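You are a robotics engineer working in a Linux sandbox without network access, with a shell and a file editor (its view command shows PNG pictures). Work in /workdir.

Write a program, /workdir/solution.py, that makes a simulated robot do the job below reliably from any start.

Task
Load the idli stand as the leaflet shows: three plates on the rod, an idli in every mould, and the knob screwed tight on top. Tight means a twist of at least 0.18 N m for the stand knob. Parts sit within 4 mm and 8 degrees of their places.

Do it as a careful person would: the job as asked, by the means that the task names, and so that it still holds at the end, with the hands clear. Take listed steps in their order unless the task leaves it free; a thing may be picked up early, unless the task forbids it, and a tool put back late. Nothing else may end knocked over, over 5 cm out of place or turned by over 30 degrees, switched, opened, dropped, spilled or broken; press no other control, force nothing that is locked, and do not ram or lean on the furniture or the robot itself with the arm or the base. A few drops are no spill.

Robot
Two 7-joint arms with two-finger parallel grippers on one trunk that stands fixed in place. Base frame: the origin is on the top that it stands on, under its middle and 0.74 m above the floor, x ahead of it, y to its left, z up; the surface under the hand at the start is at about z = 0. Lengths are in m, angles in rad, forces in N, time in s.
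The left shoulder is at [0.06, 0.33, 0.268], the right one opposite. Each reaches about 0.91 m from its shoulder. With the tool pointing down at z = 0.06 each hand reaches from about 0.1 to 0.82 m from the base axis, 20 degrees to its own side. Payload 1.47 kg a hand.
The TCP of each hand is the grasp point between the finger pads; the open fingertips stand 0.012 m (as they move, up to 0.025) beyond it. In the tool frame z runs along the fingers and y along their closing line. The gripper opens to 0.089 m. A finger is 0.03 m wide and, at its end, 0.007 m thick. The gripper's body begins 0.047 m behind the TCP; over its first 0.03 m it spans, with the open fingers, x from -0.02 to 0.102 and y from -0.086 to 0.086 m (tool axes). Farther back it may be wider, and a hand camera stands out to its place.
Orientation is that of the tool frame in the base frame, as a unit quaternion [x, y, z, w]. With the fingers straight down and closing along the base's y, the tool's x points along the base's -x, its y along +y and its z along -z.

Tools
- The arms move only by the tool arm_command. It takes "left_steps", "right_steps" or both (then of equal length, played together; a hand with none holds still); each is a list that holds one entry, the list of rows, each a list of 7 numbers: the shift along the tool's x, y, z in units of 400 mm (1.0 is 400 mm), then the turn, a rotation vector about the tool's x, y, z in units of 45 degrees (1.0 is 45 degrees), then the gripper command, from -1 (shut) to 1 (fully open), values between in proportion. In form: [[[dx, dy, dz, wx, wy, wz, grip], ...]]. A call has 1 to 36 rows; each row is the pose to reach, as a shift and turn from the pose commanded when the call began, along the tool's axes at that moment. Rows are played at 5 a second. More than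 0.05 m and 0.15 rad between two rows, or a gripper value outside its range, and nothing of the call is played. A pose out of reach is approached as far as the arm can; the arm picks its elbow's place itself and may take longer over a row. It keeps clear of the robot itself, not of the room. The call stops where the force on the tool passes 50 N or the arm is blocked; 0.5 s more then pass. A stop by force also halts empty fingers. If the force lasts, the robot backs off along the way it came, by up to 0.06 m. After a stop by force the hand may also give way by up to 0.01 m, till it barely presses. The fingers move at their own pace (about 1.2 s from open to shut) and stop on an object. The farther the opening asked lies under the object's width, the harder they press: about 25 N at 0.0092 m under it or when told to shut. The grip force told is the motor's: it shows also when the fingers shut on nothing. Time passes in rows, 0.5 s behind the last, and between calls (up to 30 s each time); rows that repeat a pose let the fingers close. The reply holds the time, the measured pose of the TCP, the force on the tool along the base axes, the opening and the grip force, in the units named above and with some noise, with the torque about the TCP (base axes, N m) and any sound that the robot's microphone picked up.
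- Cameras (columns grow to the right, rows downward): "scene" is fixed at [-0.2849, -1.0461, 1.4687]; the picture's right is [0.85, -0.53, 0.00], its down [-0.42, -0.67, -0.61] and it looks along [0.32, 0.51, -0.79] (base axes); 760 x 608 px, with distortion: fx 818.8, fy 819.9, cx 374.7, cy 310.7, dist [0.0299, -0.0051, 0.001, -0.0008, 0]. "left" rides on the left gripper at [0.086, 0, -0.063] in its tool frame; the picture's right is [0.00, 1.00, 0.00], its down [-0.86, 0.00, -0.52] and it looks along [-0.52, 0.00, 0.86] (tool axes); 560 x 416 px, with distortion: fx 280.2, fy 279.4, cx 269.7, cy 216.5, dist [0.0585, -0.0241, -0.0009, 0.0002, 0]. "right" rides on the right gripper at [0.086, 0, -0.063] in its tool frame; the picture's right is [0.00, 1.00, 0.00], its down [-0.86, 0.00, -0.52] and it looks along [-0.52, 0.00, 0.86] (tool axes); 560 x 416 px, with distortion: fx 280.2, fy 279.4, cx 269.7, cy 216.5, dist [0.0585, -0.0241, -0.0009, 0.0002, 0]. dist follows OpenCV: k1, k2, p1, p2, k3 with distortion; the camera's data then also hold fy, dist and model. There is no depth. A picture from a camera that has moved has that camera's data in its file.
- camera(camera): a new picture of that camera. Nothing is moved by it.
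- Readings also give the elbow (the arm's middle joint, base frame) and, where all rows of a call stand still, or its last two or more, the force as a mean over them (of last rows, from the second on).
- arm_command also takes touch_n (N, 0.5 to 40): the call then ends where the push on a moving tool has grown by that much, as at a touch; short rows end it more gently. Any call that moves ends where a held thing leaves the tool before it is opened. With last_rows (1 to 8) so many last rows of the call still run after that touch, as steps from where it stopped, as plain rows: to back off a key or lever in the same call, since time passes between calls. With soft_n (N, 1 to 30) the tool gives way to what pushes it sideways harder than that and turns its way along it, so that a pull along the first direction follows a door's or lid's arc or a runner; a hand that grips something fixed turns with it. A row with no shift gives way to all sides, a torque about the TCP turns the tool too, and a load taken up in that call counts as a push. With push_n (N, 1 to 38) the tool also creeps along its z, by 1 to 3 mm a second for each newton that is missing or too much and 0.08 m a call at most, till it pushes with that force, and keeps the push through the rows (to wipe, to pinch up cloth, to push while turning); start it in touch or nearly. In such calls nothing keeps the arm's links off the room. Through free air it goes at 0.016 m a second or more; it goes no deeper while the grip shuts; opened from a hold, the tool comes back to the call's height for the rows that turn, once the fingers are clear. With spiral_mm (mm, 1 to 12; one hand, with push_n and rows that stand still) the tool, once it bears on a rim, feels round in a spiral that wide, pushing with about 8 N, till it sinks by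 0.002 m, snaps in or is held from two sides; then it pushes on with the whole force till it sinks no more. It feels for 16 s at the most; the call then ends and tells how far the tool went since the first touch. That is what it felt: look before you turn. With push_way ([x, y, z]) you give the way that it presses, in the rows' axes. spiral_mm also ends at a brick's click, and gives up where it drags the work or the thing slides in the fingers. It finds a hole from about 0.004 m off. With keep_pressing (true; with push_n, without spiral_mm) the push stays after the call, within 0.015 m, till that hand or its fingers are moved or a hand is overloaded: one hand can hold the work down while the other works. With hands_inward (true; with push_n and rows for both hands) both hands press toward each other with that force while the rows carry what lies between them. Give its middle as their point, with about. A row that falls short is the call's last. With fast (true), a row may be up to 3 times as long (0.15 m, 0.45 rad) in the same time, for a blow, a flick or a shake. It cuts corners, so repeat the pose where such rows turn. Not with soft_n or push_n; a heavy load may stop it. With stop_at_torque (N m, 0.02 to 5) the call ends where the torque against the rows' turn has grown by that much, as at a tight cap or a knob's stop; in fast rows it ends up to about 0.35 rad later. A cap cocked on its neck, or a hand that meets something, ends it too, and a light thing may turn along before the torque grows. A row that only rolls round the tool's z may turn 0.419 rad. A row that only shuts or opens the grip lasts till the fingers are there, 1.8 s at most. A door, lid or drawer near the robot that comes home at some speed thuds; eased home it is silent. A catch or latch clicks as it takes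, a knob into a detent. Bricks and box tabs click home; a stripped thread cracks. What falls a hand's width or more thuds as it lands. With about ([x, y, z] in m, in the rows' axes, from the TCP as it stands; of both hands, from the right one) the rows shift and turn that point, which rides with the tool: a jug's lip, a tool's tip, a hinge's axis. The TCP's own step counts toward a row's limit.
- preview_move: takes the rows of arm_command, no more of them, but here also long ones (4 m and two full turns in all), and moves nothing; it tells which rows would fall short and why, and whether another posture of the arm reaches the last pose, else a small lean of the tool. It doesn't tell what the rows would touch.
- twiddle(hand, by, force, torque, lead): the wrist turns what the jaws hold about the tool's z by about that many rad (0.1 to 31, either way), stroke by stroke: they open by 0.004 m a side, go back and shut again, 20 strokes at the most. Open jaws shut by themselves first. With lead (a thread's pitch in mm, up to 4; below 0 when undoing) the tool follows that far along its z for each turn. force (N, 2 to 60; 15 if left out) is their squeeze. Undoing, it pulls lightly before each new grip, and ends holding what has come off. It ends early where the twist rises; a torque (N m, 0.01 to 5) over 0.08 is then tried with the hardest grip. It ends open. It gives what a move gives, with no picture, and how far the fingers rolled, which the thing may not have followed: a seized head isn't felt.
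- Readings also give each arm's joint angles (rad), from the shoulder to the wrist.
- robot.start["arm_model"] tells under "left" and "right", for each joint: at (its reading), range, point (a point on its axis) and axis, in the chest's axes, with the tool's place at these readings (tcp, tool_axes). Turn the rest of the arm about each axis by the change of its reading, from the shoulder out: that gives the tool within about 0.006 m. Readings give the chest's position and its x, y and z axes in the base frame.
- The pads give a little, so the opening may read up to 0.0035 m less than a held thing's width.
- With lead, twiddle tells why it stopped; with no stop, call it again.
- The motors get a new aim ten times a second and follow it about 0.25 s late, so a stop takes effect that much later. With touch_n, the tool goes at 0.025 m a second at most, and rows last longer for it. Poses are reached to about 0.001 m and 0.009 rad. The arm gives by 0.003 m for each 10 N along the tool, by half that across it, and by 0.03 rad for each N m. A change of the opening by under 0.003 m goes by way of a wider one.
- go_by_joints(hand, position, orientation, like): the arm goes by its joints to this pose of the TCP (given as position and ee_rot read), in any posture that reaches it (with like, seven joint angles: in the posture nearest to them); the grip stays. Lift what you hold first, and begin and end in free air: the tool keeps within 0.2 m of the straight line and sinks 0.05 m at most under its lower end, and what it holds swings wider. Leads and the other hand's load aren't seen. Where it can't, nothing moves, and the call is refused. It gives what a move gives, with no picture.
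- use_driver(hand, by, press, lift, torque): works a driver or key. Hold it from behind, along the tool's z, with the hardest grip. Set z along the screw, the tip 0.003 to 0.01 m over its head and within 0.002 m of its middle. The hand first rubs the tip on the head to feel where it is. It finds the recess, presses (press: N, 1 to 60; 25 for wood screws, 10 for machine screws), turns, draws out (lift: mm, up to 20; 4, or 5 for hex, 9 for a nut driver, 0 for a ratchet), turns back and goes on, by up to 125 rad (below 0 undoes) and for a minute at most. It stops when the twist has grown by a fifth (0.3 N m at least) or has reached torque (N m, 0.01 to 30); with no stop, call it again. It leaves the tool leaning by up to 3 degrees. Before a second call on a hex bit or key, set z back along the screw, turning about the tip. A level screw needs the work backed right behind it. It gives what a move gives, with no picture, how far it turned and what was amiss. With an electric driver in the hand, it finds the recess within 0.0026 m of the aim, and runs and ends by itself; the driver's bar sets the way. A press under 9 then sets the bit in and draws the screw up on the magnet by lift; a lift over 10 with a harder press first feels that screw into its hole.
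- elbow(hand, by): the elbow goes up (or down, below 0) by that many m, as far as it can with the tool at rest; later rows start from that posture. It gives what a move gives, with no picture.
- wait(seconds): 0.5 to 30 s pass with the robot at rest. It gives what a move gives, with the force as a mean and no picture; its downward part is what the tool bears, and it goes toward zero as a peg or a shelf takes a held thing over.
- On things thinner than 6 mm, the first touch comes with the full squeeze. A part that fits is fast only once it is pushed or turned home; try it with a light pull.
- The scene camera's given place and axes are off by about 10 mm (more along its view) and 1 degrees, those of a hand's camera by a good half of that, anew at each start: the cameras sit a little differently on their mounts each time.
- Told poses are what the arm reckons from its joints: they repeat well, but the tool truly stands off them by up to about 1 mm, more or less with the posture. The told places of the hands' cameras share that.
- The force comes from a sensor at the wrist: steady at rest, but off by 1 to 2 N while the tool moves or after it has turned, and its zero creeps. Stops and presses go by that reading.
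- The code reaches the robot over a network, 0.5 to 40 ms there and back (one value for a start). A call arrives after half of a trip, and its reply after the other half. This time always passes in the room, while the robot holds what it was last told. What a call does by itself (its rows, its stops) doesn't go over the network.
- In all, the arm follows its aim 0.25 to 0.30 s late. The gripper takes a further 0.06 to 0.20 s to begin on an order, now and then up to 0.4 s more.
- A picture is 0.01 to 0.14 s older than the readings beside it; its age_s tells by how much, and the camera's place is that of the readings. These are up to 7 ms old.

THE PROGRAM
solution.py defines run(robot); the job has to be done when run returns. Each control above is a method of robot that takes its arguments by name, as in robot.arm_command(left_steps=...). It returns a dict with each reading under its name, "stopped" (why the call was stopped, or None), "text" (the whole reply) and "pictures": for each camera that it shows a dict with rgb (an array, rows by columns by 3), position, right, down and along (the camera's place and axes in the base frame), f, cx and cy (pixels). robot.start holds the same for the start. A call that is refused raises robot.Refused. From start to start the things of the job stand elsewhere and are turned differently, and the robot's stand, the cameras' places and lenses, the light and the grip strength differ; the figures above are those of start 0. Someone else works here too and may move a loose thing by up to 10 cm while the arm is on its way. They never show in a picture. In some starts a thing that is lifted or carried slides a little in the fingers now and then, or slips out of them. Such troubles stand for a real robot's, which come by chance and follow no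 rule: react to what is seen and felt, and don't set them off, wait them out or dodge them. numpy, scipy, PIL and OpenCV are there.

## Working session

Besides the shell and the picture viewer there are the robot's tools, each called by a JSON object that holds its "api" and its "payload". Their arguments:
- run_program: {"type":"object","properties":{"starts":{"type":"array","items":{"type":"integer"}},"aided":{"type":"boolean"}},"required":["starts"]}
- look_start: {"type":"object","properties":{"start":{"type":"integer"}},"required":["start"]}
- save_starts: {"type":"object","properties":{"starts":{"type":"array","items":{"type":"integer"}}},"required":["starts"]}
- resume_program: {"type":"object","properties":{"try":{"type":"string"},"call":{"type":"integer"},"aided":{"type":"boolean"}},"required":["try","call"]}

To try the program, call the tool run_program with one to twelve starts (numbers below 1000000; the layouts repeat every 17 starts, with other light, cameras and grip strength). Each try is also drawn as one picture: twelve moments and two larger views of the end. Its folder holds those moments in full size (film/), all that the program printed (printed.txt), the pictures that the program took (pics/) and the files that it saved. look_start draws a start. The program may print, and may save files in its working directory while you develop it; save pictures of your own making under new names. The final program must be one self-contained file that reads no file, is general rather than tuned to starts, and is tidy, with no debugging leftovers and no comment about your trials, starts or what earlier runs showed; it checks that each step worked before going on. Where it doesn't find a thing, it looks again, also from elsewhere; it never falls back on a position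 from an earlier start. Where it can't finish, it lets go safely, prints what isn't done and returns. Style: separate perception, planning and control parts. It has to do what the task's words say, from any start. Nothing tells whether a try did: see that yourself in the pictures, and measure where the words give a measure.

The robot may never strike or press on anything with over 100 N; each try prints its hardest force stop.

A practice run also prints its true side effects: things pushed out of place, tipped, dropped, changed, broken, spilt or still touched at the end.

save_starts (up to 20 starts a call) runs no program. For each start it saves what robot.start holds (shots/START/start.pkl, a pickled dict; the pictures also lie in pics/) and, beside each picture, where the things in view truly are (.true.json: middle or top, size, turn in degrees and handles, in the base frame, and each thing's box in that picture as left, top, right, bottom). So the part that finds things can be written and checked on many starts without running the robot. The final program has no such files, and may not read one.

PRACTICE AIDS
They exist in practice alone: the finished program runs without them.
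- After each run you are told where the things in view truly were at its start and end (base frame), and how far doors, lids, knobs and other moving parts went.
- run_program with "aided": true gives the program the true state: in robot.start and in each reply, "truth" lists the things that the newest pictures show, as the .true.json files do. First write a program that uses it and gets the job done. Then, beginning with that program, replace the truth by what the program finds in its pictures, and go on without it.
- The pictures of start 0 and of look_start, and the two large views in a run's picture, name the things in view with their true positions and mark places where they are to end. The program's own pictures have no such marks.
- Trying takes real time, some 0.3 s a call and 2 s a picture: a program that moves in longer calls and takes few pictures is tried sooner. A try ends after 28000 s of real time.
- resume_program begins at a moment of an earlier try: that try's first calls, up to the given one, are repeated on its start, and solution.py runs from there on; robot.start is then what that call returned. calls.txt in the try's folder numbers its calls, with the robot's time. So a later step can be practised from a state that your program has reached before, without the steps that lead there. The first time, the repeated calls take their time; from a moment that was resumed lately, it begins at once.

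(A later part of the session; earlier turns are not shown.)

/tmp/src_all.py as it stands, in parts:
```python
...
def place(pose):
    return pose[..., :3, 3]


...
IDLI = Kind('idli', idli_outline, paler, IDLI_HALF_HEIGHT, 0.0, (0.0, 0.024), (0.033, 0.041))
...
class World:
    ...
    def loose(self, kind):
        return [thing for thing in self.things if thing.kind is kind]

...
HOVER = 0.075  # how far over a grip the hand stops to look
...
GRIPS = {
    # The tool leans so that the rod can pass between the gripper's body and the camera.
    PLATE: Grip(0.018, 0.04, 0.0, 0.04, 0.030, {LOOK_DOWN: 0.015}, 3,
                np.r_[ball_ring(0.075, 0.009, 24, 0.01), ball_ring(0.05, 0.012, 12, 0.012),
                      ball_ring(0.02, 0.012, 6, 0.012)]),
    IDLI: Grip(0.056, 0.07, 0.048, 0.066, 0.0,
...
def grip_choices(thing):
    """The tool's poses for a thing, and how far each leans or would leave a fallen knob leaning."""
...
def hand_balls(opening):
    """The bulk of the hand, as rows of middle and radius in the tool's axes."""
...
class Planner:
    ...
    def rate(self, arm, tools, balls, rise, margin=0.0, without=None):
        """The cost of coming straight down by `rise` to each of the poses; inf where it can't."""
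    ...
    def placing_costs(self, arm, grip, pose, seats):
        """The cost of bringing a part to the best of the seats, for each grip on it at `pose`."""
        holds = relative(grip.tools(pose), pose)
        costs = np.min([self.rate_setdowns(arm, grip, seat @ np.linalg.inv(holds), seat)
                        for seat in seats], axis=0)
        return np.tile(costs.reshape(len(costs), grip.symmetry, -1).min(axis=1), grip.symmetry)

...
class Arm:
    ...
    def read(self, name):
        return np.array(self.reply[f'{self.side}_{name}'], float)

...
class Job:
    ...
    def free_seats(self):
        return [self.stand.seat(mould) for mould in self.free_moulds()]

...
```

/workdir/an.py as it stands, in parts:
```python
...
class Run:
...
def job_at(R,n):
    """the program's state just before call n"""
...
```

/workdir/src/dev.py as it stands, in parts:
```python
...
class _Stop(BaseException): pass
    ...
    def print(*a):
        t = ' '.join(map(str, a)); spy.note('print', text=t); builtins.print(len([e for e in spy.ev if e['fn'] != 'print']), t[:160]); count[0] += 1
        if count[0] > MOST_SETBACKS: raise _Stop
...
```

```bash
cd /workdir; cat src/40_job.py
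```

```text
# =============================================================================================
# The job
# =============================================================================================

OVER_ROD = ROD_TOP + 0.05  # a height of the TCP at which the fingers clear the rod and the knob
SEAT_TOLERANCE, TURN_TOLERANCE = 0.0028, np.radians(3.5)
AIMED_TORQUE, LEAST_TORQUE = 1.5 * TIGHT_TORQUE, 1.25 * TIGHT_TORQUE
FEELING_PATTERN = np.r_[np.zeros((1, 3)), circle(1, 0, 6), circle(2, 0, 12)]


class GiveUp(Exception):
    """A step has failed too often."""


class Job:
    def __init__(self, robot):
        self.arms = [Arm(robot, side) for side in ('left', 'right')]
        self.active = self.arms[0]
        self.world = World()
        self.planner = Planner(self.arms, self.world)
        self.view = None  # the newest look at the table
        self.overviews = {}
        self.strays = []  # idlis that lie on the top plate, but not well in a mould

    @property
    def stand(self):
        return self.world.stand

    def run(self):
        steps = [('finding the parts', self.get_bearings),
                 ('calibrating a camera', self.calibrate_on_table)]
        for level in range(len(LEAFLET_TURNS)):
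            steps.append((f'plate {level + 1}', partial(self.add_plate, level)))
            steps += [(f'idli {count} of plate {level + 1}', partial(self.fill_moulds, count))
                      for count in range(1, len(SEATS) + 1)]
        steps += [('putting the knob on', self.add_knob), ('tightening the knob', self.screw_knob)]
        try:
            while steps:
                self.attempt(*steps[0])
                steps.pop(0)
            print('The stand is loaded and its knob is tight.')
        except GiveUp:
            pass
        finally:
            if steps:
                print('Not done: ' + ', '.join(name for name, _ in steps) + '.')
            self.clear_hands()

    def attempt(self, name, step, tries=6):
        for count in range(tries):
            try:
                if count:
                    self.recover()
                return step()
            except Setback as setback:
                print(f'{name}: {setback}')
            except (ValueError, IndexError, cv2.error) as error:  # a picture that makes no sense
                print(f'{name}: {error!r}')
        raise GiveUp

    def recover(self):
        """Empties the hand and takes a new look at everything."""
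        self.empty_hand()
        if self.stand and self.active.camera.calibrated:
            self.world.things = []
            self.survey(SURVEY)
            self.world.map_fixtures(self.overviews.values())
            self.inspect()

    def empty_hand(self):
        arm = self.active
        if not arm.load and arm.asked_opening in [grip.squeeze for grip in GRIPS.values()]:
            arm.set_fingers(max(arm.opening + 0.012, GRIPS[PLATE].release))
        at_stand = self.stand and gap(arm.pose, self.stand.pose) < 0.15
        try:
            arm.rise_to(OVER_ROD + 0.02 if at_stand else 0.1, step=0.015)
        except FellShort:
            if at_stand and gap(arm.pose, self.stand.pose) < 0.03:  # still round the rod
                raise
        if arm.load:
            self.put_back(arm)

    def clear_hands(self):
        for action in (self.empty_hand, self.empty_hand, partial(self.park, self.active)):
            try:
                action()
            except Setback as setback:
                print(f'clearing the hands: {setback}')

    # ----- moving and looking ----------------------------------------------------------------

    def travel(self, arm, goal, opening=None):
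        """Brings one hand to a pose, with the other one out of its way."""
        if arm is not self.active:
            self.park(self.active)
        self.active, arm.parked = arm, False
        arm.asked_opening = opening or arm.asked_opening
        if not arm.load and arm.flipped:
            with suppress(Setback):
                arm.unfold(post(arm, *STRAIGHT_WRIST))
        unreached = self.planner.unreached[arm]
        unreached.append(goal)
        way = self.planner.way(arm, goal, arm.asked_opening)
        try:
            arm.glide(*way[1:], rest=1)
        except FellShort:
            unreached.append(arm.pose)
            arm.retrace(way)
            raise
        unreached.pop()
        arm.raise_elbow(0.08)

    def park(self, arm):
        if not arm.parked:
            self.travel(arm, post(arm, *PARKING))
            arm.parked = True

    def look_at_load(self, arm):
        self.view = arm.picture()
        if arm.load:
            arm.load.hold = regard_load(self.view, arm.load.kind, arm.load.hold)

    def look(self, arm):
        """Takes a picture and updates the load and the world; tells whether the stand showed."""
        self.look_at_load(arm)
        return self.world.take_in(self.view)

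    def look_at_stand(self, arm):
        """Measures the stand from where the hand is; tells how far it has moved."""
        before = self.stand.pose
        if not self.look(arm):
            raise Setback('the stand does not show where it was')
        return gap(before, self.stand.pose)

    def look_down_on(self, arm, spot):
        self.travel(*self.planner.lookout([arm], spot, 0.3), FULL_OPENING)
        self.look(arm)

    def survey(self, posts, arms=None, until=lambda: False):
        for arm in arms or sorted(self.arms, key=lambda arm: arm is not self.active):
            for settings in posts:
                if until():
                    return
                self.travel(arm, post(arm, *settings), FULL_OPENING)
                self.look(arm)
                self.overviews[arm.side, settings] = self.view

    def search(self, name, found):
        """Looks round, from more and more places, until `found` gives something."""
        for posts in (SURVEY, SEARCH):
            self.survey(posts, until=found)
        if not found():
            self.world.upset.update(LEANING)
            raise Setback(f'no {name} is to be seen')
        return found()

    def get_bearings(self):
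        for arm in sorted(self.arms, key=lambda arm: -abs(place(arm.pose)[1])):
            arm.unfold(post(arm, *PARKING))
            arm.parked = True
        self.survey(SURVEY, self.arms[::-1])
        self.world.map_fixtures(self.overviews.values())
        self.search('stand', lambda: self.stand)

    def calibrate(self, arm, plate):
        """Finds how a camera sits on its hand, by looking at one plate from several sides."""
        sightings = []
        for tool in self.planner.calibration_poses(arm, place(plate)):
            self.travel(arm, tool, FULL_OPENING)
            self.look(arm)
            fit = fit_plate(self.view, plate, slack(0.02, 0.02, 0.03), 0.035)
            if len(fit.vents[0]) >= 9:
                sightings.append((self.view, fit))
        mount = solve_mount(sightings, place(plate)[2])
        if mount is not None:
            arm.camera.mount, arm.camera.calibrated = mount, True
            self.survey(SURVEY, [arm])
            self.world.map_fixtures(self.overviews.values())

    def calibrate_on_table(self):
        for choice in (0, 0, 1, 2):
            plates = self.search('plate', partial(self.world.loose, PLATE))
            pairs = sorted(product(self.arms, plates),
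                           key=lambda pair: abs(pair[0].kinematics.polar(pair[1].pose)[0] - 0.42))
            arm, plate = pairs[choice % len(pairs)]
            self.calibrate(arm, plate.pose)
            if arm.camera.calibrated:
                return
        raise Setback('the views on the plates do not agree')

    def calibrate_on_stand(self):
        for arm in self.arms:
            if not arm.camera.calibrated and not self.stand.filled:
                self.calibrate(arm, self.stand.top)

    def inspect(self):
        """Looks down on the stand and notes what it really carries."""
        arms = [arm for arm in self.arms if arm.camera.calibrated]
        for distance in (0.2, 0.3, 0.36):
            arm, tool = self.planner.lookout(arms, place(self.stand.top) + UP * 0.03, distance)
            self.travel(arm, tool, FULL_OPENING)
            view = arm.picture()
            if self.stand.take_new_plate(view) or self.stand.find(view):
                self.stand.turn_to_idlis(view)
                self.strays = self.stand.check_moulds(view, SEAT_TOLERANCE)
                self.stand.has_knob = self.stand.knob_height(view) is not None
                return
        raise Setback('the stand does not show where it was')

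    # ----- picking up and putting back -------------------------------------------------------

    def fetch(self, kind, seats):
        """Picks up a loose part that can be brought to one of the seats; gives the arm."""
        for _ in range(8):
            things = self.search(kind.name, partial(self.world.loose, kind))
            grasp = self.planner.choose_grasp(things, seats())
            arm, hover = grasp.arm, shifted(grasp.tool, UP * HOVER)
            if (grasp.thing.view.tool is self.view.tool and arm is self.active
                    and np.linalg.norm(place(hover) - place(self.view.tool)) < 0.025):
                self.take(grasp)
                if not grasp.thing.fallen:
                    return arm
                arm.load.hold = tipped(arm.load.hold)
                self.look_down_on(arm, self.put_back(arm))
            else:
                self.look_before(grasp, hover)
        self.world.upset.add(kind)
        raise Setback(f'no {kind.name} is found where it was seen before')

    def look_before(self, grasp, hover):
        """Checks from just over a grip that the thing is still there, and looks round if it isn't."""
        arm, kind = grasp.arm, grasp.thing.kind
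        self.planner.doubted.append(grasp)
        self.travel(arm, hover, GRIPS[kind].approach)
        self.world.things.remove(grasp.thing)
        self.look(arm)
        if any(gap(thing.middle, hover) < 0.04 for thing in self.world.loose(kind)):
            self.planner.doubted.pop()
        else:
            self.look_down_on(arm, place(grasp.thing.pose))

    def take(self, grasp):
        """Comes down on a part and shuts the fingers on it; gives the arm."""
        arm, thing, grip = grasp.arm, grasp.thing, GRIPS[grasp.thing.kind]
        on_stand = thing not in self.world.things
        depth = OVER_ROD - place(grasp.tool)[2] if on_stand else HOVER
        self.planner.doubted.append(grasp)
        self.world.upset.add(thing.kind)
        self.travel(arm, shifted(grasp.tool, UP * depth), grip.approach)
        depth = place(arm.pose)[2] - place(grasp.tool)[2]
        by_touch = 0.012 if on_stand and thing.kind is IDLI else 0.0
        if arm.lower(depth - by_touch, touch=5):
            raise Setback(f'the fingers met something on the way down to the {thing.kind.name}')
        if by_touch:
            # The fingertips feel for the plate, then leave room for their advance in shutting.
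            advance = fingertip(grip.width) - fingertip(grip.approach)
            arm.lower(by_touch + advance, touch=1.5, gentle=1.0, creep=0.001)
            arm.rise_to(place(arm.pose)[2] + advance)
        arm.set_fingers(grip.squeeze)
        if abs(arm.opening - grip.width) > 0.004:
            raise Setback(f'the fingers did not shut on the {thing.kind.name}')
        self.planner.doubted.pop()
        hold = relative(arm.pose, thing.pose)
        hold[1, 3] = 0.0
        arm.load = Load(thing.kind, hold, thing.pose)
        if not on_stand:
            self.world.things.remove(thing)
            arm.glide(*self.planner.way_up(arm), step=0.006)
        return arm

    def put_back(self, arm):
        """Sets the load down on a free spot of the table; gives that spot."""
        self.travel(arm, self.planner.free_spot(arm))
        with suppress(Setback):
            self.look(arm)
        arm.lower(HOVER + 0.004, touch=4, gentle=0.012)
        arm.release()
        spot = place(arm.pose)
        arm.rise_to(spot[2] + HOVER)
        return spot

    # ----- plates ----------------------------------------------------------------------------

    def add_plate(self, level):
        def shelf():
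            return self.stand.shelf(level, LEAFLET_TURNS[level])

        if len(self.stand.turns) == level:
            if level:
                self.fill_moulds(len(SEATS))
            arm = self.fetch(PLATE, lambda: [shelf()])
            self.thread_plate(arm, shelf)
            self.seat_plate(arm, shelf())
        for _ in range(3):
            if len(self.stand.turns) == level:
                raise Setback('the plate does not show on the stand')
            if abs(self.stand.turns[level] - LEAFLET_TURNS[level]) < TURN_TOLERANCE:
                return self.calibrate_on_stand()
            plate = Thing(PLATE, self.stand.top, self.view)
            self.stand.forget_top()
            self.seat_plate(self.take(self.planner.choose_grasp([plate], [shelf()])), shelf())
        raise Setback('the plate does not stay turned as the leaflet shows')

    def thread_plate(self, arm, shelf):
        """Finds the stand past the held plate and slides the plate down over the rod."""
        def over_rod():
            _, turn = self.planner.choose_setdown(arm, [shelf()])
            return frame(place(self.stand.pose) + UP * (ROD_TOP + 0.02), UP * (yaw(shelf()) + turn))

        self.look_at_load(arm)
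        for _ in range(3):
            self.travel(arm, self.planner.peek(arm, arm.load.tool_for(over_rod()), self.view))
            if self.look_at_stand(arm) < 0.02:
                break
        self.travel(arm, arm.load.tool_for(over_rod()))
        self.look_at_load(arm)
        self.feel_for_rod(arm, arm.load.nearest(arm.pose, shelf()), FEELING_PATTERN[:7] * 0.003, 0.018)

    def feel_for_rod(self, arm, pose, offsets, depth):
        """Lowers the load, turned as `pose`, at one offset after another until the rod is in it.

        Tells whether it has come to bear on something there.
        """
        def sunk():
            return ROD_TOP - place(arm.pose @ arm.load.hold)[2]

        for offset in offsets:
            over = frame(place(self.stand.pose) + offset + UP * (ROD_TOP + 0.004), UP * yaw(pose))
            arm.settle(arm.load.tool_for(over))
            height = place(arm.pose)[2]
            for _ in range(3):  # a tip that has entered the hole's mouth draws the stand into line
                touched = arm.lower(depth + 0.008 - sunk(), touch=5, gentle=1.0)
                if sunk() > depth:
                    return touched
                if sunk() < 0.0015:
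                    break
            arm.rise_to(height, step=0.01)
            self.look(arm)
        raise Setback(f'the {arm.load.kind.name} does not find the rod')

    def seat_plate(self, arm, shelf):
        """Lowers a plate along the rod, levels and turns it, and lets go when it bears."""
        def height():
            return place(arm.pose @ arm.load.hold)[2] - place(shelf)[2]

        for _ in range(5):
            stuck = height() > 0.008 and arm.lower(height() - 0.006, touch=6)
            self.look_at_load(arm)
            plate, goal = arm.pose @ arm.load.hold, arm.load.nearest(arm.pose, shelf)
            error = turn_of(goal @ np.linalg.inv(plate))
            if np.linalg.norm(error) > np.radians(1.2):
                arm.glide(turned(arm.pose, error, carry(plate, [UP * PLATE_HEIGHT / 2])[0]),
                          step=0.005, turn=0.04)
            if not stuck:
                break
        touched = arm.lower(min(height(), 0.012) + 0.004, touch=3, gentle=1.0, creep=0.0012)
        if not touched or height() > 0.003:
            raise Setback(f'the plate does not bear on its place ({height() * 1000:+.0f} mm)')
        arm.release()
        arm.rise_to(OVER_ROD)
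        self.inspect()

    # ----- idlis -----------------------------------------------------------------------------

    def free_moulds(self):
        return sorted(set(range(len(SEATS))) - self.stand.filled)

    def free_seats(self):
        return [self.stand.seat(mould) for mould in self.free_moulds()]

    def fill_moulds(self, count):
        """Goes on until so many of the top plate's moulds hold a well seated idli."""
        for _ in range(4):
            if len(self.stand.filled) >= count:
                return
            if self.strays:
                arm = self.take(self.planner.choose_grasp(self.strays, self.free_seats()))
                arm.rise_to(OVER_ROD, step=0.02)
            else:
                arm = self.fetch(IDLI, self.free_seats)
            self.seat_idli(arm)
        if len(self.stand.filled) < count:
            raise Setback('the idli does not settle in its mould')

    def seat_idli(self, arm):
        def tool_at(height):
            return arm.load.tool_for(shifted(turned(self.stand.seat(mould), UP * turn), UP * height))

        for _ in range(3):
            index, turn = self.planner.choose_setdown(arm, self.free_seats())
            mould = self.free_moulds()[index]
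            high = OVER_ROD - place(tool_at(0))[2]
            self.travel(arm, tool_at(high))
            if self.look_at_stand(arm) < 0.003:
                break
        if arm.follow(in_steps([arm.pose, tool_at(0.02)], 0.005), rest=1, touch_n=5):
            raise Setback('the hand met something on the way down to the mould')
        self.look_at_load(arm)
        arm.settle(tool_at(0.012), 0.0006)
        if not arm.lower(0.016, touch=1.5, gentle=1.0, creep=0.001):
            raise Setback('the mould is not under the idli')
        arm.release()
        arm.rise_to(OVER_ROD)
        self.stand.filled.add(mould)
        self.inspect()

    # ----- the knob --------------------------------------------------------------------------

    def add_knob(self):
        def rod_tip():
            return frame(place(self.stand.pose) + UP * ROD_TOP)

        if self.stand.has_knob:
            return
        self.fill_moulds(len(SEATS))
        arm = self.fetch(KNOB, lambda: [rod_tip()])
        for _ in range(3):
            _, turn = self.planner.choose_setdown(arm, [rod_tip()])
            over = shifted(turned(rod_tip(), UP * turn), UP * 0.025)
            self.travel(arm, arm.load.tool_for(over))
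            if self.look_at_stand(arm) < 0.02:
                break
        if not self.feel_for_rod(arm, over, FEELING_PATTERN * 0.0012, 0.0032):
            raise Setback('the rod is not under the knob')
        arm.release()
        self.stand.has_knob = True

    def knob_height(self, arm):
        """How far the knob still stands over the top plate's sleeve, as the camera sees it."""
        height = self.stand.knob_height(arm.picture())
        if height is None:
            raise Setback('the knob does not show on the rod')
        return height

    def screw_knob(self):
        """Runs the knob down its thread stroke by stroke, then tightens it."""
        self.add_knob()
        arm, start, stroke = self.straddle_knob()
        self.knob_height(arm)
        for _ in range(int(1.5 * (ROD_TOP - STACK_TOP) / THREAD_PITCH * 2 * np.pi / stroke)):
            with self.holding_knob(arm, 10):
                stalled = arm.screw(stroke, 0.15, stop_at_torque=0.12)
            start = arm.wind_back(start)
            if stalled and self.knob_height(arm) < 0.0025:
                torque = self.tighten(arm)
                if torque >= LEAST_TORQUE:
                    arm.set_fingers(GRIPS[KNOB].approach)
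                    arm.rise_to(OVER_ROD + 0.03)
                    return print(f'The knob has taken {torque:.2f} N m.')
                start = arm.wind_back(start)
        raise Setback('the knob does not run down to the top plate')

    def straddle_knob(self):
        """Brings open, upright fingers round the knob; gives the arm, its pose and its stroke."""
        self.active.rise_to(OVER_ROD + 0.03)
        self.inspect()
        if not self.stand.has_knob:
            raise Setback('the knob does not show on the rod')
        knob = frame(place(self.stand.pose) + UP * (STACK_TOP + 0.005))
        arm, start, stroke = self.planner.choose_stroke(knob)
        self.travel(arm, shifted(start, UP * 0.04), GRIPS[KNOB].approach)
        arm.raise_elbow(0.02)
        arm.settle(shifted(start, UP * 0.03))
        if arm.lower(0.03, touch=5):
            raise Setback('the fingers met something on the way down to the knob')
        return arm, arm.aim, stroke

    @contextmanager
    def holding_knob(self, arm, force):
        """Grips the knob and presses the stand to the table, so that it doesn't turn along."""
        grip = GRIPS[KNOB]
        arm.set_fingers(grip.squeeze)
        if abs(arm.opening - grip.width) > 0.004:
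            raise Setback('the fingers did not shut on the knob')
        arm.nudge(force * ARM_GIVE)
        yield
        arm.ease()
        arm.set_fingers(grip.release)

    def tighten(self, arm):
        """Turns on in small steps while the torque grows, up to the aimed one; gives what it felt."""
        with self.holding_knob(arm, 16):
            twists, held = [arm.twist], [-np.inf]
            while (max(held) - twists[0] < AIMED_TORQUE and len(held) - np.argmax(held) < 8
                   and len(held) < 28):
                arm.screw(0.06, 0.03)
                twists.append(arm.twist)
                held.append(np.median(twists[-3:]))
        return max(held) - max(twists[0], arm.twist)


def run(robot):
    Job(robot).run()
```

```bash
cd /workdir; cat t_plan.py; cat an.py; cat src/00_head.py
```

```text
from t_common import *
class FakeRobot:
    def __init__(s,start): s.start=start
def setpose(arm,T):
    q,_,c=arm.kinematics.solve(T[None]); arm.reply=dict(arm.reply); h=arm.side
    arm.reply[h+'_position']=place(T); arm.reply[h+'_ee_rot']=Rotation.from_matrix(T[:3,:3]).as_quat(); arm.reply[h+'_joint angles']=q[0]; return c[0]
class FV:
    def doubt(s,p): return 0.001
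def layout(L):
    T={}
    for f in [f for n in range(L,57,17) for f in glob.glob(f'shots/{n}/pics/*.true.json')]:
        import json
        for t in json.load(open(f))['things']: T[t['name'],tuple(t['centre'])]=t
    return list(T.values())
def make(L):
    job=Job(FakeRobot(pickle.load(open(f'shots/{L}/start.pkl','rb')))); w=job.world; w.far_edge=.78
    for t in layout(L):
        c=np.array(t['centre']); y=np.radians(t['yaw']); n=t['name']
        if n=='idli plate': w.things.append(Thing(PLATE,frame(c*[1,1,0],UP*(y+np.pi/6)),FV()))
        if n=='frozen idli': w.things.append(Thing(IDLI,frame(c),FV()))
        if n=='stand knob': w.things.append(Thing(KNOB,frame(c*[1,1,0]),FV()))
        if n=='idli stand foot': w.stand=Stand(frame(c*[1,1,0],UP*(y+np.pi/2)),.001)
        if n=='steel tray': w.tray=frame(c*[1,1,0],UP*y)
        if n=='idli stand leaflet': w.leaflet=frame(c*[1,1,0],UP*(y+np.pi/2))@frame([-.0965,0,0])
    for a in job.arms: setpose(a,post(a,*PARKING)); a.parked=True; a.camera.calibrated=True
    return job
def go(job,arm,T,op):
    for a in job.arms:
        if a is not arm: setpose(a,post(a,*PARKING)); a.parked=True
    arm.parked=False; arm.reply[arm.side+'_opening']=op
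    W=np.array(in_steps([arm.pose,*job.planner.way(arm,T,op)],.04)); q,_,c=arm.kinematics.solve(W); setpose(arm,T)
    return ('!%d'%np.isinf(c).sum() if np.isinf(c).any() else '')+('J%.1f'%np.abs(np.diff(q,axis=0)).max() if len(q)>1 and np.abs(np.diff(q,axis=0)).max()>.6 else '')
def desc(arm,T):
    r,a,s=arm.kinematics.polar(T); return f'r{r*100:.0f}s{np.degrees(s):.0f}c{arm.kinematics.solve(T[None])[2][0]:.1f}'
if __name__=='__main__':
  for L in map(int,sys.argv[1:]) if sys.argv[1:] else range(17):
    t0=time.time(); job=make(L); w=job.world; pl=job.planner; st=w.stand; out=[]
    def cycle(kind,seats):
        if not w.loose(kind): out.append('none'); return 0
        g=pl.choose_grasp(w.loose(kind),seats); arm=g.arm; gr=GRIPS[kind]; s=go(job,arm,shifted(g.tool,UP*HOVER),gr.approach)
        room=pl.obstacles(arm,g.thing).clearance(g.tool[None],hand_balls(gr.approach),[0,.01,.03]).min()
        arm.load=Load(kind,relative(g.tool,g.thing.pose),g.thing.pose); w.things.remove(g.thing); setpose(arm,shifted(g.tool,UP*.04))
        k,turn=pl.choose_setdown(arm,seats); T=arm.load.tool_for(turned(seats[k],UP*turn)); hv=T.copy(); hv[2,3]=.21
        s+=go(job,arm,hv,gr.width); arm.load=None; p=np.arcsin(g.tool[2,0]); c=max(arm.kinematics.solve(np.array([g.tool,T]))[2])
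        out.append(kind.name[0]+arm.side[0].upper()+(f'(p{p:.1f} {desc(arm,g.tool)} m{room*1000:.0f}>{desc(arm,T)}{s})' if s or c>1 or room<.005 or (kind is not PLATE and abs(p)>.01) else ''))
        a,T=pl.lookout(job.arms,place(st.top)+UP*.03,.2); out[-1]+=go(job,a,T,.089); return k
    try:
        for lv in range(3):
            cycle(PLATE,[st.shelf(lv,LEAFLET_TURNS[lv])]); st.turns.append(LEAFLET_TURNS[lv]); st.filled=set()
            if lv==0: out.append('cal%s'%[len(pl.calibration_poses(a,place(st.top))) for a in job.arms])
            for i in range(3): st.filled.add(job.free_moulds()[cycle(IDLI,job.free_seats())])
        cycle(KNOB,[frame(place(st.pose)+UP*ROD_TOP)]); a,_,k=job.planner.choose_stroke(frame(place(st.pose)+UP*(STACK_TOP+.005))); out.append(a.side+' %.1f'%k)
    except Setback as e: out.append('SETBACK '+str(e))
    print(L,f'{time.time()-t0:.0f}s',' '.join(out))
"""python3 an.py RUN [first last]: list calls.  from an import *: R=Run('014_start105'); R.view(n), R.calls[n], R.truth(n,name)"""
from t_common import *
from PIL import Image
NAMES={'plate':'idli plate','idli':'frozen idli','knob':'stand knob','foot':'idli stand foot'}
class Run:
    def __init__(s,name):
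        s.dir=sorted(glob.glob(f'/workdir/runs/*{name}'))[-1]; s.ev=pickle.load(open(s.dir+'/events.pkl','rb'))
        s.calls={}; s.prints={}; n=0
        for e in s.ev:
            if e['fn']=='print': s.prints.setdefault(n,[]).append(e['text'])
            else: n+=1; s.calls[n]=e; e['n']=n
        s.N=n; files=sorted((f for f in glob.glob(s.dir+'/pics/*.png') if not os.path.basename(f).startswith('000')),key=lambda f:int(os.path.basename(f).split('_')[0]))
        s.cams=[k for k,e in s.calls.items() if e['fn']=='camera']; s.file=dict(zip(s.cams,files))
    def side(s,n):
        kw=s.calls[n]['kw']
        return kw.get('hand') or kw.get('camera') or ('left' if 'left_steps' in kw else 'right' if 'right_steps' in kw else s.side(n-1))
    def tool(s,n,after=True):
        e=s.calls[n]; h=s.side(n); r=e['reply'] if after and h+'_position' in e.get('reply',{}) else e['state']['readings'][h]
        return frame(r[h+'_position'],Rotation.from_quat(r[h+'_ee_rot']).as_rotvec())
    def view(s,n,mount=None):
        e=s.calls[n]; h=s.side(n); p=dict(e['pics'][h],rgb=np.array(Image.open(s.file[n]).convert('RGB')))
        cam=Camera(**{k:v for k,v in e['state']['cams'][h].items() if k in Camera.__dataclass_fields__})
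        if mount is not None: cam.mount=mount
        v=View(p,s.tool(n),e['state']['readings'][h][h+'_opening'],cam); v.truth=e['reply'].get('truth',[]); return v
    def after(s,n): return s.ev[min([i for i,e in enumerate(s.ev) if e.get('n')==n][0]+1,len(s.ev)-1)]['state']
    def stand(s,n):
        p,t,f,k,d=s.calls[n]['state']['stand']; st=Stand(p.copy(),d); st.turns,st.filled,st.has_knob=list(t),set(f),k; return st
    def truth(s,n,kind,near=None):
        T=[t for t in s.calls[n].get('reply',{}).get('truth',[]) if t['name']==NAMES[kind]]
        if near is None: return T
        return min(T,key=lambda t:np.linalg.norm(np.array(t['centre'])-near)) if T else None
    def line(s,n,joints=False):
        e=s.calls[n]; h=s.side(n); r=e.get('reply',{}); st=[x for x in e['stack'] if x not in ('attempt','_call','_play','follow','call','picture','glide','<genexpr>','__enter__','__exit__')]
        o=f"{n} {h[0].upper()} {'/'.join(st[-2:])}"
        if e['fn']=='camera': return o+' PIC'
        if 'refused' in e: return o+' REFUSED '+e['refused']
        T=s.tool(n); f=lambda a,k=1,d=0:','.join(f'{x*k:.{d}f}' for x in a)
        o+=f" t{r['time_s']:.0f} p{f(place(T),1e3,1)} h{np.degrees(np.arctan2(T[0,1],-T[1,1])):.0f}/{np.degrees(np.arcsin(-T[2,0])):.0f} o{r[h+'_opening']*1e3:.1f} F{f(r[h+'_contact_force'])} Mz{r[h+'_moment'][2]:.2f}"
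        if joints: o+=' q'+f(r[h+'_joint angles'],1,2)
        if r.get('stopped'): o+=' STOP '+('touch' if 'force on the tool changed' in r['stopped'] else r['stopped'][-110:])
        return o
    def show(s,a,b,joints=False):
        for n in range(a,min(b,s.N)+1):
            print(s.line(n,joints))
            for t in s.prints.get(n,[]): print('   >>',t[:150])
def sheet(ims,cols=3,name='v/a.png'):
    ims=list(ims); ims+=[ims[0]*0]*(-len(ims)%cols); cv2.imwrite(name,np.vstack([np.hstack(ims[k:k+cols]) for k in range(0,len(ims),cols)])[...,::-1])
if __name__=='__main__':
    R=Run(sys.argv[1]); R.show(int(sys.argv[2]),int(sys.argv[3]),len(sys.argv)>4)
def job_at(R,n):
    """the program's state just before call n"""
    class FV:
        tool=None
        def __init__(s,d): s.d=d
        def doubt(s,p): return s.d
    class FR: start=pickle.load(open('shots/0/start.pkl','rb'))
    j=Job(FR); st=R.calls[n]['state']; w=j.world; w.tray,w.leaflet,w.far_edge=st['tray'],st['leaflet'],st['far']; w.stand=R.stand(n)
    w.things=[Thing(globals()[k.upper()],p,FV(d)) for k,p,d in st['things']]
    for a in j.arms:
        a.reply=st['readings'][a.side]; a.camera=Camera(**st['cams'][a.side]); a.parked=gap(a.pose,post(a,*PARKING))<.02; a.asked_opening=a.opening
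        if not a.parked: j.active=a
        if a.side in st['loads']: k,h=st['loads'][a.side]; a.load=Load(globals()[k.upper()],h,a.pose@h)
    return j
"""Loads the idli stand: three staggered plates, an idli in every mould, the knob tight on top.

The file has four parts. Perception finds the things in the hand cameras' pictures, planning
chooses grips and ways, control turns poses into robot calls, and the job puts them together.
Lengths are in m and angles in rad; a pose is a 4 x 4 matrix in the base frame.
"""
import copy
from contextlib import contextmanager, suppress
from dataclasses import dataclass, field, replace
from functools import partial
from itertools import product

import cv2
import numpy as np
from scipy import ndimage
from scipy.optimize import least_squares
from scipy.spatial.transform import Rotation

# =============================================================================================
# The parts and the robot
# =============================================================================================

UP = np.array([0.0, 0.0, 1.0])
THIRD = 2 * np.pi / 3

# A plate's origin is the lower end of its hole; its x axis points to a mould.
PLATE_RADIUS, PLATE_RIM_Z, PLATE_FACE_Z, PLATE_HEIGHT = 0.0834, 0.0124, 0.012, 0.038
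SLEEVE_RADIUS = 0.009
MOULD_ORBIT, MOULD_FLOOR_Z, VENT_ORBIT = 0.0469, 0.0035, 0.008

# The foot's origin is on the table under the rod; its x axis points along a spoke.
RING_OUTER, RING_INNER, RING_Z = 0.066, 0.058, 0.0053
HUB_HEIGHT, ROD_RADIUS, ROD_TOP = 0.020, 0.003, 0.145

# An idli's origin is its middle.
IDLI_RADIUS, IDLI_HALF_HEIGHT = 0.028, 0.0125
IDLI_PROFILE = np.array([(radius, side * z) for side in (-1, 1) for radius, z in (
    (0.0, IDLI_HALF_HEIGHT), (0.0084, 0.0122), (0.014, 0.0115), (0.0182, 0.0102),
    (0.0224, 0.008), (0.0252, 0.0064), (0.0269, 0.0052), (IDLI_RADIUS, 0.0028))])

# The knob's origin is the mouth of its thread.
KNOB_RADIUS, KNOB_HEIGHT = 0.016, 0.030
KNOB_PROFILE = np.array([(0.0097, 0.0), (0.01575, 0.015), (0.01575, 0.0266), (0.0129, KNOB_HEIGHT)])
THREAD_PITCH = 0.001

# The leaflet: the moulds of each plate, from the lowest up, lie this far round from the spokes.
LEAFLET_TURNS = (THIRD / 2, 0.0, THIRD / 2)
STACK_TOP = HUB_HEIGHT + len(LEAFLET_TURNS) * PLATE_HEIGHT
TIGHT_TORQUE = 0.18

TRAY_HALF, TRAY_FLOOR_HALF, TRAY_FLOOR_Z, TRAY_RIM_Z = 0.125, 0.112, 0.004, 0.009
LEAFLET_HALF, LEAFLET_DEPTH, LEAFLET_HEIGHT, LEAFLET_LEAN = 0.21, 0.193, 0.265, 0.5

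MAST_FOOT_RADIUS = 0.085
FULL_OPENING = 0.089
FINGER_EDGES = np.array([  # from the middle of a pad's end
    [(0.015, 0.0076, -0.015), (0.015, 0.0076, -0.003)],
    [(0.011, 0.0, -0.001), (-0.010, 0.0, -0.001)],
    [(-0.0147, 0.0, -0.005), (-0.0147, 0.0, -0.018)]])
CAMERA_PLACE = np.array([0.086, 0.0, -0.063])
LOOK_DOWN = 0.54  # the tool's pitch at which its camera looks straight down


def fingertip(opening):
    """How far the fingertips stand beyond the TCP."""
    return np.interp(opening, [0.018, 0.032, 0.056, 0.070, 0.089],
                     [0.0251, 0.0249, 0.0219, 0.0187, 0.0121])


class Setback(Exception):
    """A step did not work out; it may be tried again after a new look."""


class FellShort(Setback):
    """An arm did not get to the pose that it was sent to."""


# =============================================================================================
# Geometry
# =============================================================================================

def frame(position=(0, 0, 0), turn=(0, 0, 0)):
    pose = np.eye(4)
    pose[:3, :3] = Rotation.from_rotvec(turn).as_matrix()
    pose[:3, 3] = position
    return pose


def tool_frame(position, heading, pitch):
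    """Fingers down and the camera toward `heading`; `pitch` raises the camera's side."""
    return frame(position, UP * heading) @ np.diag([1.0, -1, -1, 1]) @ frame(turn=(0, pitch, 0))


def place(pose):
    return pose[..., :3, 3]


def yaw(pose):
    return np.arctan2(pose[..., 1, 0], pose[..., 0, 0])


def tilt(pose):
    return np.arccos(np.clip(pose[2, 2], -1, 1))


def righted(pose):
    """The pose set upright by the least turn."""
    return turned(pose, unit(np.cross(pose[:3, 2], UP)) * tilt(pose))


def turn_of(pose):
    return Rotation.from_matrix(pose[..., :3, :3]).as_rotvec()


def relative(pose, other):
    """`other` in the axes of `pose`."""
    return np.linalg.inv(pose) @ other


def carry(pose, points):
    """Points given in the axes of a pose (or of each of many poses), in the base frame."""
    return np.asarray(points) @ np.swapaxes(pose[..., :3, :3], -1, -2) + place(pose)[..., None, :]


def shifted(pose, shift):
    pose = pose.copy()
    pose[..., :3, 3] += shift
    return pose


def turned(pose, turn, pivot=None):
    """The pose turned by a rotation vector in base axes, about its own origin or `pivot`."""
    pivot = place(pose) if pivot is None else pivot
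    return frame(pivot, turn) @ shifted(pose, -pivot)


def gap(pose, other):
    """The level distance between two poses."""
    return float(np.linalg.norm((place(pose) - place(other))[:2]))


def mismatch(pose, other):
    """How far two poses differ, with a turn counted at a hand's length."""
    change = relative(pose, other)
    return np.linalg.norm(place(change)) + 0.1 * np.linalg.norm(turn_of(change))


def wrap(angle, period=2 * np.pi):
    return (angle + period / 2) % period - period / 2


def unit(vectors):
    return vectors / np.maximum(np.linalg.norm(vectors, axis=-1, keepdims=True), 1e-12)


def radial(angles):
    return np.stack([np.cos(angles), np.sin(angles), np.zeros_like(angles)], axis=-1)


def circle(radius, z, count, phase=0.0):
    return radius * radial(phase + np.arange(count) * 2 * np.pi / count) + UP * z


ROD_HULL = np.r_[circle(ROD_RADIUS, HUB_HEIGHT, 8), circle(ROD_RADIUS, ROD_TOP, 8)]
SEATS = circle(MOULD_ORBIT, MOULD_FLOOR_Z + IDLI_HALF_HEIGHT, 3)
VENTS = np.concatenate([MOULD_ORBIT * radial(k * THIRD)
                        + circle(VENT_ORBIT, MOULD_FLOOR_Z, 6, np.pi / 6) for k in range(3)])
```

```bash
cd /workdir; sed -n '/^class Stand/,$p' src/10_perception.py; cat src/30_control.py
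```

```text
class Stand:
    """The foot and what it carries."""

    def __init__(self, pose, doubt):
        self.pose, self.doubt = pose, doubt
        self.turns = []  # each plate's turn from the spokes
        self.sag = np.eye(4)  # how the top plate leans on the rod
        self.filled = set()  # the top plate's moulds that hold an idli
        self.has_knob = False

    def shelf(self, level, turn):
        return self.pose @ frame(UP * (HUB_HEIGHT + level * PLATE_HEIGHT), UP * turn)

    @property
    def top(self):
        """The pose of the top plate, or of the bare foot."""
        return self.shelf(len(self.turns) - 1, self.turns[-1]) if self.turns else self.pose

    def seat(self, mould):
        return frame(carry(self.top @ self.sag, SEATS)[mould])

    def hull(self):
        height = place(self.top)[2] + (PLATE_HEIGHT if self.turns else RING_Z)
        radius = PLATE_RADIUS if self.turns else RING_OUTER
        return carry(self.pose, np.r_[circle(RING_OUTER, 0, 16), circle(radius, height - 0.02, 16),
                                      circle(radius, min(height, 0.03), 16)])

    def measure(self, view, guess=None):
        """Takes the stand's pose from this view; False if it isn't at (or near) the guess."""
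        guess = self.top if guess is None else guess
        search = 0.012 + (0 if view.calibrated and self.doubt < 0.005 else 0.015)
        if self.turns:
            fit = fit_plate(view, guess, slack(0.02, view.height_doubt + 0.0012, 0.02), search)
        else:
            fit = fit_foot(view, guess, search)
        if not fit.good(0.3, 0.6):
            return False
        self.pose = frame(carry(fit.pose, [UP * PLATE_HEIGHT / 2])[0] * [1, 1, 0],
                          UP * (yaw(self.pose) + yaw(fit.pose) - yaw(self.top)))
        self.sag, self.doubt = relative(self.top, fit.pose), view.doubt(self.pose)
        return True

    def find(self, view):
        """As measure, but also searches the rest of the view for a stand that has been moved."""
        if self.measure(view):
            return True
        kind, top = PLATE if self.turns else FOOT, self.top
        for guess in likely_places(view, kind, place(top)[2]):
            fit = fit_outline(view, kind, guess, slack(0.03, 0.03), 0.03)
            if (fit.good(0.6, 0.7) and abs(place(fit.pose)[2] - place(top)[2]) < 0.009
                    and self.measure(view, shifted(top, (place(fit.pose) - place(top)) * [1, 1, 0]))):
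                self.turn_to_idlis(view)
                return True
        return False

    def take_new_plate(self, view):
        """Notes a further plate, if one is due and shows on the rod."""
        level = len(self.turns)
        if level == len(LEAFLET_TURNS) or level and len(self.filled) < len(SEATS):
            return False
        shelf = self.shelf(level, LEAFLET_TURNS[level])
        fit = fit_plate(view, shelf, slack(0.02, 0.01), 0.015)
        if not (fit.good() and len(fit.vents[0]) and abs(fit.pose[2, 3] - shelf[2, 3]) < 0.004):
            return False
        self.turns.append(LEAFLET_TURNS[level] + wrap(yaw(fit.pose) - yaw(shelf), THIRD))
        self.filled = set()
        return self.measure(view, fit.pose)

    def forget_top(self):
        self.turns.pop()
        self.filled = set(range(len(SEATS))) if self.turns else set()

    def idlis_in(self, view):
        """The poses of the idlis that show on the top plate, in its moulds or beside them."""
        found = []
        lying = np.r_[circle(0.04, 0, 9), circle(0.065, 0, 15)] + UP * (PLATE_FACE_Z + 0.009)
        for points, height, search in ((SEATS, 0.0005, 0.005), (lying, 0.004, 0.018)):
            for point in carry(self.top @ self.sag, points):
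                if all(gap(frame(point), known) > 1.5 * IDLI_RADIUS for known in found):
                    fit = fit_outline(view, IDLI_ON_STEEL, frame(point), slack(0.02, height), search)
                    if (fit.good(0.5, 0.7) and abs(place(fit.pose)[2] - point[2]) < 0.007
                            and all(gap(fit.pose, known) > IDLI_RADIUS for known in found)):
                        found.append(fit.pose)
        return found

    def check_moulds(self, view, tolerance):
        """Notes which moulds hold an idli; gives the idlis that lie elsewhere on the plate."""
        if not self.turns:
            return []
        empty = {vent // 6 for vent in match_vents(view, self.top @ self.sag)[1][0]}
        self.filled -= empty
        strays = []
        for pose in self.idlis_in(view):
            offset, mould = min((gap(pose, self.seat(k)), k) for k in range(len(SEATS)))
            if mould in empty and offset < IDLI_RADIUS - VENT_ORBIT:
                continue
            if offset < tolerance:
                self.filled.add(mould)
            else:
                strays.append(Thing(IDLI, pose, view))
                if offset < IDLI_RADIUS:
                    self.filled.discard(mould)
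        return strays

    def knob_height(self, view):
        """How far over the top plate's sleeve a knob shows on the rod; None if none does."""
        if len(self.turns) < len(LEAFLET_TURNS):
            return None
        fits = [fit_outline(view, KNOB, frame(place(self.pose) + UP * (STACK_TOP + height)),
                            slack(0.003, 0.003), search)
                for height, search in ((0.001, 0), (0.005, 0), (0.003, 0.004), (0.003, 0.01))]
        fit = max(fits, key=lambda fit: fit.match)
        return place(fit.pose)[2] - STACK_TOP if fit.good() and has_dark_rim(view, fit.pose) else None

    def turn_to_idlis(self, view):
        """A full plate hides its vent holes; if it has been turned, its idlis show by how much."""
        idlis = self.idlis_in(view) if len(self.filled) == len(SEATS) else []
        if len(idlis) > 1:
            x, y, _ = np.transpose([place(relative(self.top, pose)) for pose in idlis])
            spin = np.angle(np.exp(3j * np.arctan2(y, x)).sum()) / 3
            if abs(spin) > np.radians(2):
                self.pose = turned(self.pose, UP * spin)


class World:
    """All that is known of the table, kept up to date from every picture."""

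    def __init__(self):
        self.things = []
        self.upset = {IDLI}  # the kinds that may be found leaning or fallen over
        self.stand = None
        self.tray = self.leaflet = None
        self.far_edge = np.inf

    def loose(self, kind):
        return [thing for thing in self.things if thing.kind is kind]

    def map_fixtures(self, views):
        tray = find_tray(views)
        self.tray = self.tray if tray is None else tray
        self.far_edge, self.leaflet = find_backdrop(views)

    def floor_under(self, pose):
        """The height of what a thing rests on: the table, the tray or, partly, its rim."""
        if self.tray is None:
            return 0.0
        out = np.abs(place(relative(self.tray, pose))[:2]).max()
        return np.interp(out, [TRAY_FLOOR_HALF, TRAY_HALF + 0.021, TRAY_HALF + 0.027],
                         [TRAY_FLOOR_Z, 0.002, 0.0])

    def take_in(self, view):
        """Updates the stand and the loose things; tells whether the stand was seen."""
        stand_seen = self.stand.find(view) if self.stand else self._discover_stand(view)
        if self.stand:
            view = copy.copy(view)
            view.seen = view.seen.copy()
            view.hide(self.stand.hull())
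        self.things = [thing for thing in self.things if not self._is_gone(thing, view)]
        for kind in (PLATE, IDLI, KNOB):
            for guess in likely_places(view, kind, kind.rest_z):
                guess = shifted(guess, UP * self.floor_under(guess))
                pose = find_loose(view, kind, guess, kind in self.upset)
                if pose is not None:
                    self._note(kind, pose, view)
        return stand_seen

    def _discover_stand(self, view):
        for guess in likely_places(view, FOOT, 0.0):
            fit = fit_foot(view, guess)
            if fit.good(0.6, 0.7):
                self.stand = Stand(shifted(fit.pose, -UP * place(fit.pose)), view.doubt(fit.pose))
                return True
        return False

    @staticmethod
    def _is_gone(thing, view):
        core = np.concatenate([circle(part * thing.kind.body[1], thing.kind.widest_z, 12)
                               for part in (0.3, 0.7)])
        bare, in_view = view.share(view.bare, carry(thing.pose, core))
        return view.doubt(thing.pose) < thing.kind.body[1] / 2 and in_view > 0.5 and bare > 0.5

    def _note(self, kind, pose, view):
        if kind is not PLATE and any(gap(pose, plate.pose) < PLATE_RADIUS
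                                     for plate in self.loose(PLATE)):
            return
        found = Thing(kind, pose, view)
        for known in self.loose(kind):
            apart, doubt = gap(found.middle, known.middle), known.doubt + found.doubt
            if apart < max(1.6 * kind.body[1], min(doubt, 0.05)):
                if apart < doubt + 0.003 and found.doubt > 1.5 * known.doubt:
                    return
                self.things.remove(known)
        self.things.append(found)


# =============================================================================================
# Control
# =============================================================================================

SHIFT_UNIT, TURN_UNIT, MOST_ROWS = 0.4, np.pi / 4, 36
ARM_GIVE = 0.00045  # along the tool, with the pads, for each newton


@dataclass
class Load:
    kind: Kind
    hold: np.ndarray  # its pose in the tool's axes
    source: np.ndarray  # where it was picked up

    def tool_for(self, pose):
        """Where the tool has to be for the load to be at this pose."""
        return pose @ np.linalg.inv(self.hold)

    def nearest(self, tool, pose):
        """Of the three turns of `pose` that look alike, the one nearest to the load's."""
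        return turned(pose, UP * THIRD * np.round((yaw(tool @ self.hold) - yaw(pose)) / THIRD))


class Arm:
    """Moves one hand and keeps its newest readings."""

    def __init__(self, robot, side):
        self.robot, self.side, self.reply = robot, side, robot.start
        self.kinematics = Kinematics(robot.start['arm_model'][side], robot.start['chest position'])
        self.camera = Camera()
        self.aim, self.asked_opening = self.pose, self.opening  # what the hand was last told
        self.load = None
        self.parked = False

    def read(self, name):
        return np.array(self.reply[f'{self.side}_{name}'], float)

    @property
    def pose(self):
        return frame(self.read('position'), Rotation.from_quat(self.read('ee_rot')).as_rotvec())

    @property
    def opening(self):
        return float(self.read('opening'))

    @property
    def angles(self):
        return self.read('joint angles')

    @property
    def flipped(self):
        """Whether the arm has gone over into a posture that the planning doesn't reckon with."""
        return np.abs(self.angles - self.kinematics.solve(self.pose[None])[0][0]).max() > 1.8

    def picture(self):
        picture = self.robot.camera(camera=self.side)['pictures'][self.side]
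        return View(picture, self.pose, self.opening, self.camera)

    @property
    def twist(self):
        """The torque on the hand about the upright."""
        return self.read('moment')[2]

    def _call(self, control, **arguments):
        """Works one of the robot's controls; gives why that was stopped, or None."""
        try:
            self.reply = control(**arguments)
        except self.robot.Refused as refusal:
            raise Setback(f'a move was refused ({refusal})') from refusal
        if self.load and self.opening < GRIPS[self.load.kind].width - 0.0055:
            name, self.load = self.load.kind.name, None
            raise Setback(f'the {name} has slipped out of the {self.side} hand')
        return self.reply['stopped']

    def _play(self, moves, **guards):
        """Plays rows of shift and turn in the tool's axes; tells whether a guard ended them."""
        grip = float(np.clip(2 * self.asked_opening / FULL_OPENING - 1, -1, 1))
        rows = [[*map(float, move / np.repeat([SHIFT_UNIT, TURN_UNIT], 3)), grip] for move in moves]
        stopped = self._call(self.robot.arm_command, **{f'{self.side}_steps': [rows]}, **guards)
        self.aim = self.pose if stopped else self.aim @ frame(*np.split(moves[-1], 2))
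        if stopped and not (guards and 'asked' in stopped):
            raise Setback(stopped)
        return bool(stopped)

    def follow(self, poses, rest=0, **guards):
        """Goes through closely spaced poses, then rests for some rows; True if a guard ended it."""
        self.aim, moves = self.pose, []
        for pose in [*poses] + [poses[-1]] * rest:
            if len(moves) == MOST_ROWS or np.linalg.norm(turn_of(relative(self.aim, pose))) > 2.8:
                if self._play(moves, **guards):
                    return True
                self._check_arrival(0.02)
                moves = []
            change = relative(self.aim, pose)
            moves.append(np.r_[place(change), turn_of(change)])
        if self._play(moves, **guards):
            return True
        self._check_arrival(0.006 + 0.01 * np.linalg.norm(moves[-1][:3]))
        return False

    def _check_arrival(self, tolerance):
        if mismatch(self.pose, self.aim) > tolerance / 2:
            self._call(self.robot.wait, seconds=0.5)
        if mismatch(self.pose, self.aim) > tolerance:
            raise FellShort(f'the {self.side} arm fell short of its pose')

    def glide(self, *poses, step=0.04, turn=0.14, rest=0):
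        self.follow(in_steps([self.pose, *poses], step, turn), rest)

    def retrace(self, way):
        """Goes back to the beginning of a way on which the arm has been held up."""
        reached = np.argmin([mismatch(self.pose, pose) for pose in way])
        self.glide(*way[max(reached - 1, 0)::-1], step=0.02)

    def settle(self, goal, tolerance=0.0004):
        """Goes to a nearby pose and takes out what is left of the miss."""
        for _ in range(3):
            self.glide(goal, step=0.015, turn=0.06)
            if gap(self.pose, goal) < tolerance:
                break

    def rise_to(self, height, step=0.03):
        if height > place(self.pose)[2]:
            self.glide(shifted(self.pose, UP * (height - place(self.pose)[2])), step=step)

    def lower(self, depth, touch, gentle=0.0, creep=0.002):
        """Goes straight down, the last stretch slowly; tells whether a touch ended it."""
        start = self.pose
        middle, end = shifted(start, -UP * max(depth - gentle, 0)), shifted(start, -UP * depth)
        return self.follow(in_steps([start, middle], 0.005) + in_steps([middle, end], creep),
                           touch_n=touch)

    def nudge(self, depth):
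        """Shifts the aim along the fingers; against something firm this sets the push."""
        self._play(np.outer([0.25, 0.5, 0.75, 1], [0, 0, depth, 0, 0, 0]))

    def ease(self):
        """Takes the push off."""
        self.nudge(place(relative(self.aim, self.pose))[2])

    def roll(self, angle, pace, shift, **guards):
        """Turns about the fingers' axis while shifting a little along the tool's axes."""
        count = int(max(abs(angle) / pace, np.linalg.norm(shift) / 0.0005) + 0.99) or 1
        return self._play(np.outer(np.arange(1, count + 1) / count, [*shift, 0, 0, angle]), **guards)

    def screw(self, angle, pace, **guards):
        return self.roll(angle, pace, UP * THREAD_PITCH * angle / (2 * np.pi), **guards)

    def wind_back(self, start):
        """Rolls back to where a stroke began, as much lower as it has brought the knob."""
        angle = self.kinematics.polar(self.aim)[2] - self.kinematics.polar(start)[2]
        start = shifted(start, UP * THREAD_PITCH * angle / (2 * np.pi))
        self.roll(angle, 0.4, place(relative(self.aim, start)))
        return start

    def set_fingers(self, opening):
        self.asked_opening = opening
        self._play(np.zeros((1, 6)))

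    def release(self):
        opening, self.load = GRIPS[self.load.kind].release, None
        self.set_fingers(opening)

    def raise_elbow(self, tolerance):
        """Brings an elbow that has swung aside back up, with the tool at rest."""
        highest = self.kinematics.solve(self.pose[None])[1][0, 3]
        if np.linalg.norm(self.kinematics.forward(self.angles[None])[1][0, 3] - highest) > tolerance:
            self._call(self.robot.elbow, hand=self.side, by=0.3)

    def unfold(self, goal):
        """Goes to a high pose by the joints, into the posture that the planning reckons with."""
        self.rise_to(LEAFLET_HEIGHT + 0.09)
        like = self.kinematics.solve(goal[None])[0][0]
        self._call(self.robot.go_by_joints, hand=self.side, position=place(goal).tolist(),
                   orientation=Rotation.from_matrix(goal[:3, :3]).as_quat().tolist(),
                   like=like.tolist())
        self.aim = goal
        self._check_arrival(0.01)
```

```bash
cd /workdir; cat > /tmp/a.py <<'E'
from an import *
R=Run('026_start148')
j=job_at(R,257); pl=j.planner; st=j.stand
print(place(st.pose),st.turns,st.filled,[ (t.kind.name,place(t.pose).round(3),round(t.doubt,4)) for t in j.world.things])
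np.set_printoptions(linewidth=200,precision=0,suppress=True)
for lv in (3,2,1):
    st.turns=st.turns[:lv]
    for arm in j.arms:
        for t in j.world.loose(IDLI):
            tools,lean=grip_choices(t); g=GRIPS[IDLI]
            a=pl.rate(arm,tools,hand_balls(g.approach),HOVER,without=t); b=pl.placing_costs(arm,g,t.pose,j.free_seats())
            print(lv,arm.side,arm.camera.calibrated,place(t.pose)*1000,'grips',np.isfinite(a).sum(axis=1),'%.1f'%a.min(),'placing',b[:,0])
E
python3 -c "import sys; sys.path.insert(0,'.'); exec(open('/tmp/a.py').read())"
```

```text
[ 0.31 -0.19  0.  ] [np.float64(1.0560422268296905), np.float64(-0.005008338921415056), np.float64(1.0499124197604244)] {1} [('knob', array([ 0.48, -0.02,  0.  ]), np.float64(0.0012)), ('idli', array([ 0.17, -0.27,  0.01]), np.float64(0.0015))]
3 left True [ 168. -265.   12.] grips [0 0 0 0 0 0] inf placing [0. 0. 0. 0. 0. 0.]
3 right True [ 168. -265.   12.] grips [0 0 0 0 0 0] inf placing [0. 0. 0. 0. 0. 0.]
2 left True [ 168. -265.   12.] grips [0 0 0 0 0 0] inf placing [0. 0. 0. 0. 0. 0.]
2 right True [ 168. -265.   12.] grips [0 0 0 0 0 0] inf placing [0. 0. 0. 0. 0. 0.]
1 left True [ 168. -265.   12.] grips [0 0 0 0 0 0] inf placing [1. 1. 0. 0. 1. 1.]
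1 right True [ 168. -265.   12.] grips [0 0 0 1 0 4] 1.7 placing [1. 1. 0. 0. 2. 0.]
```

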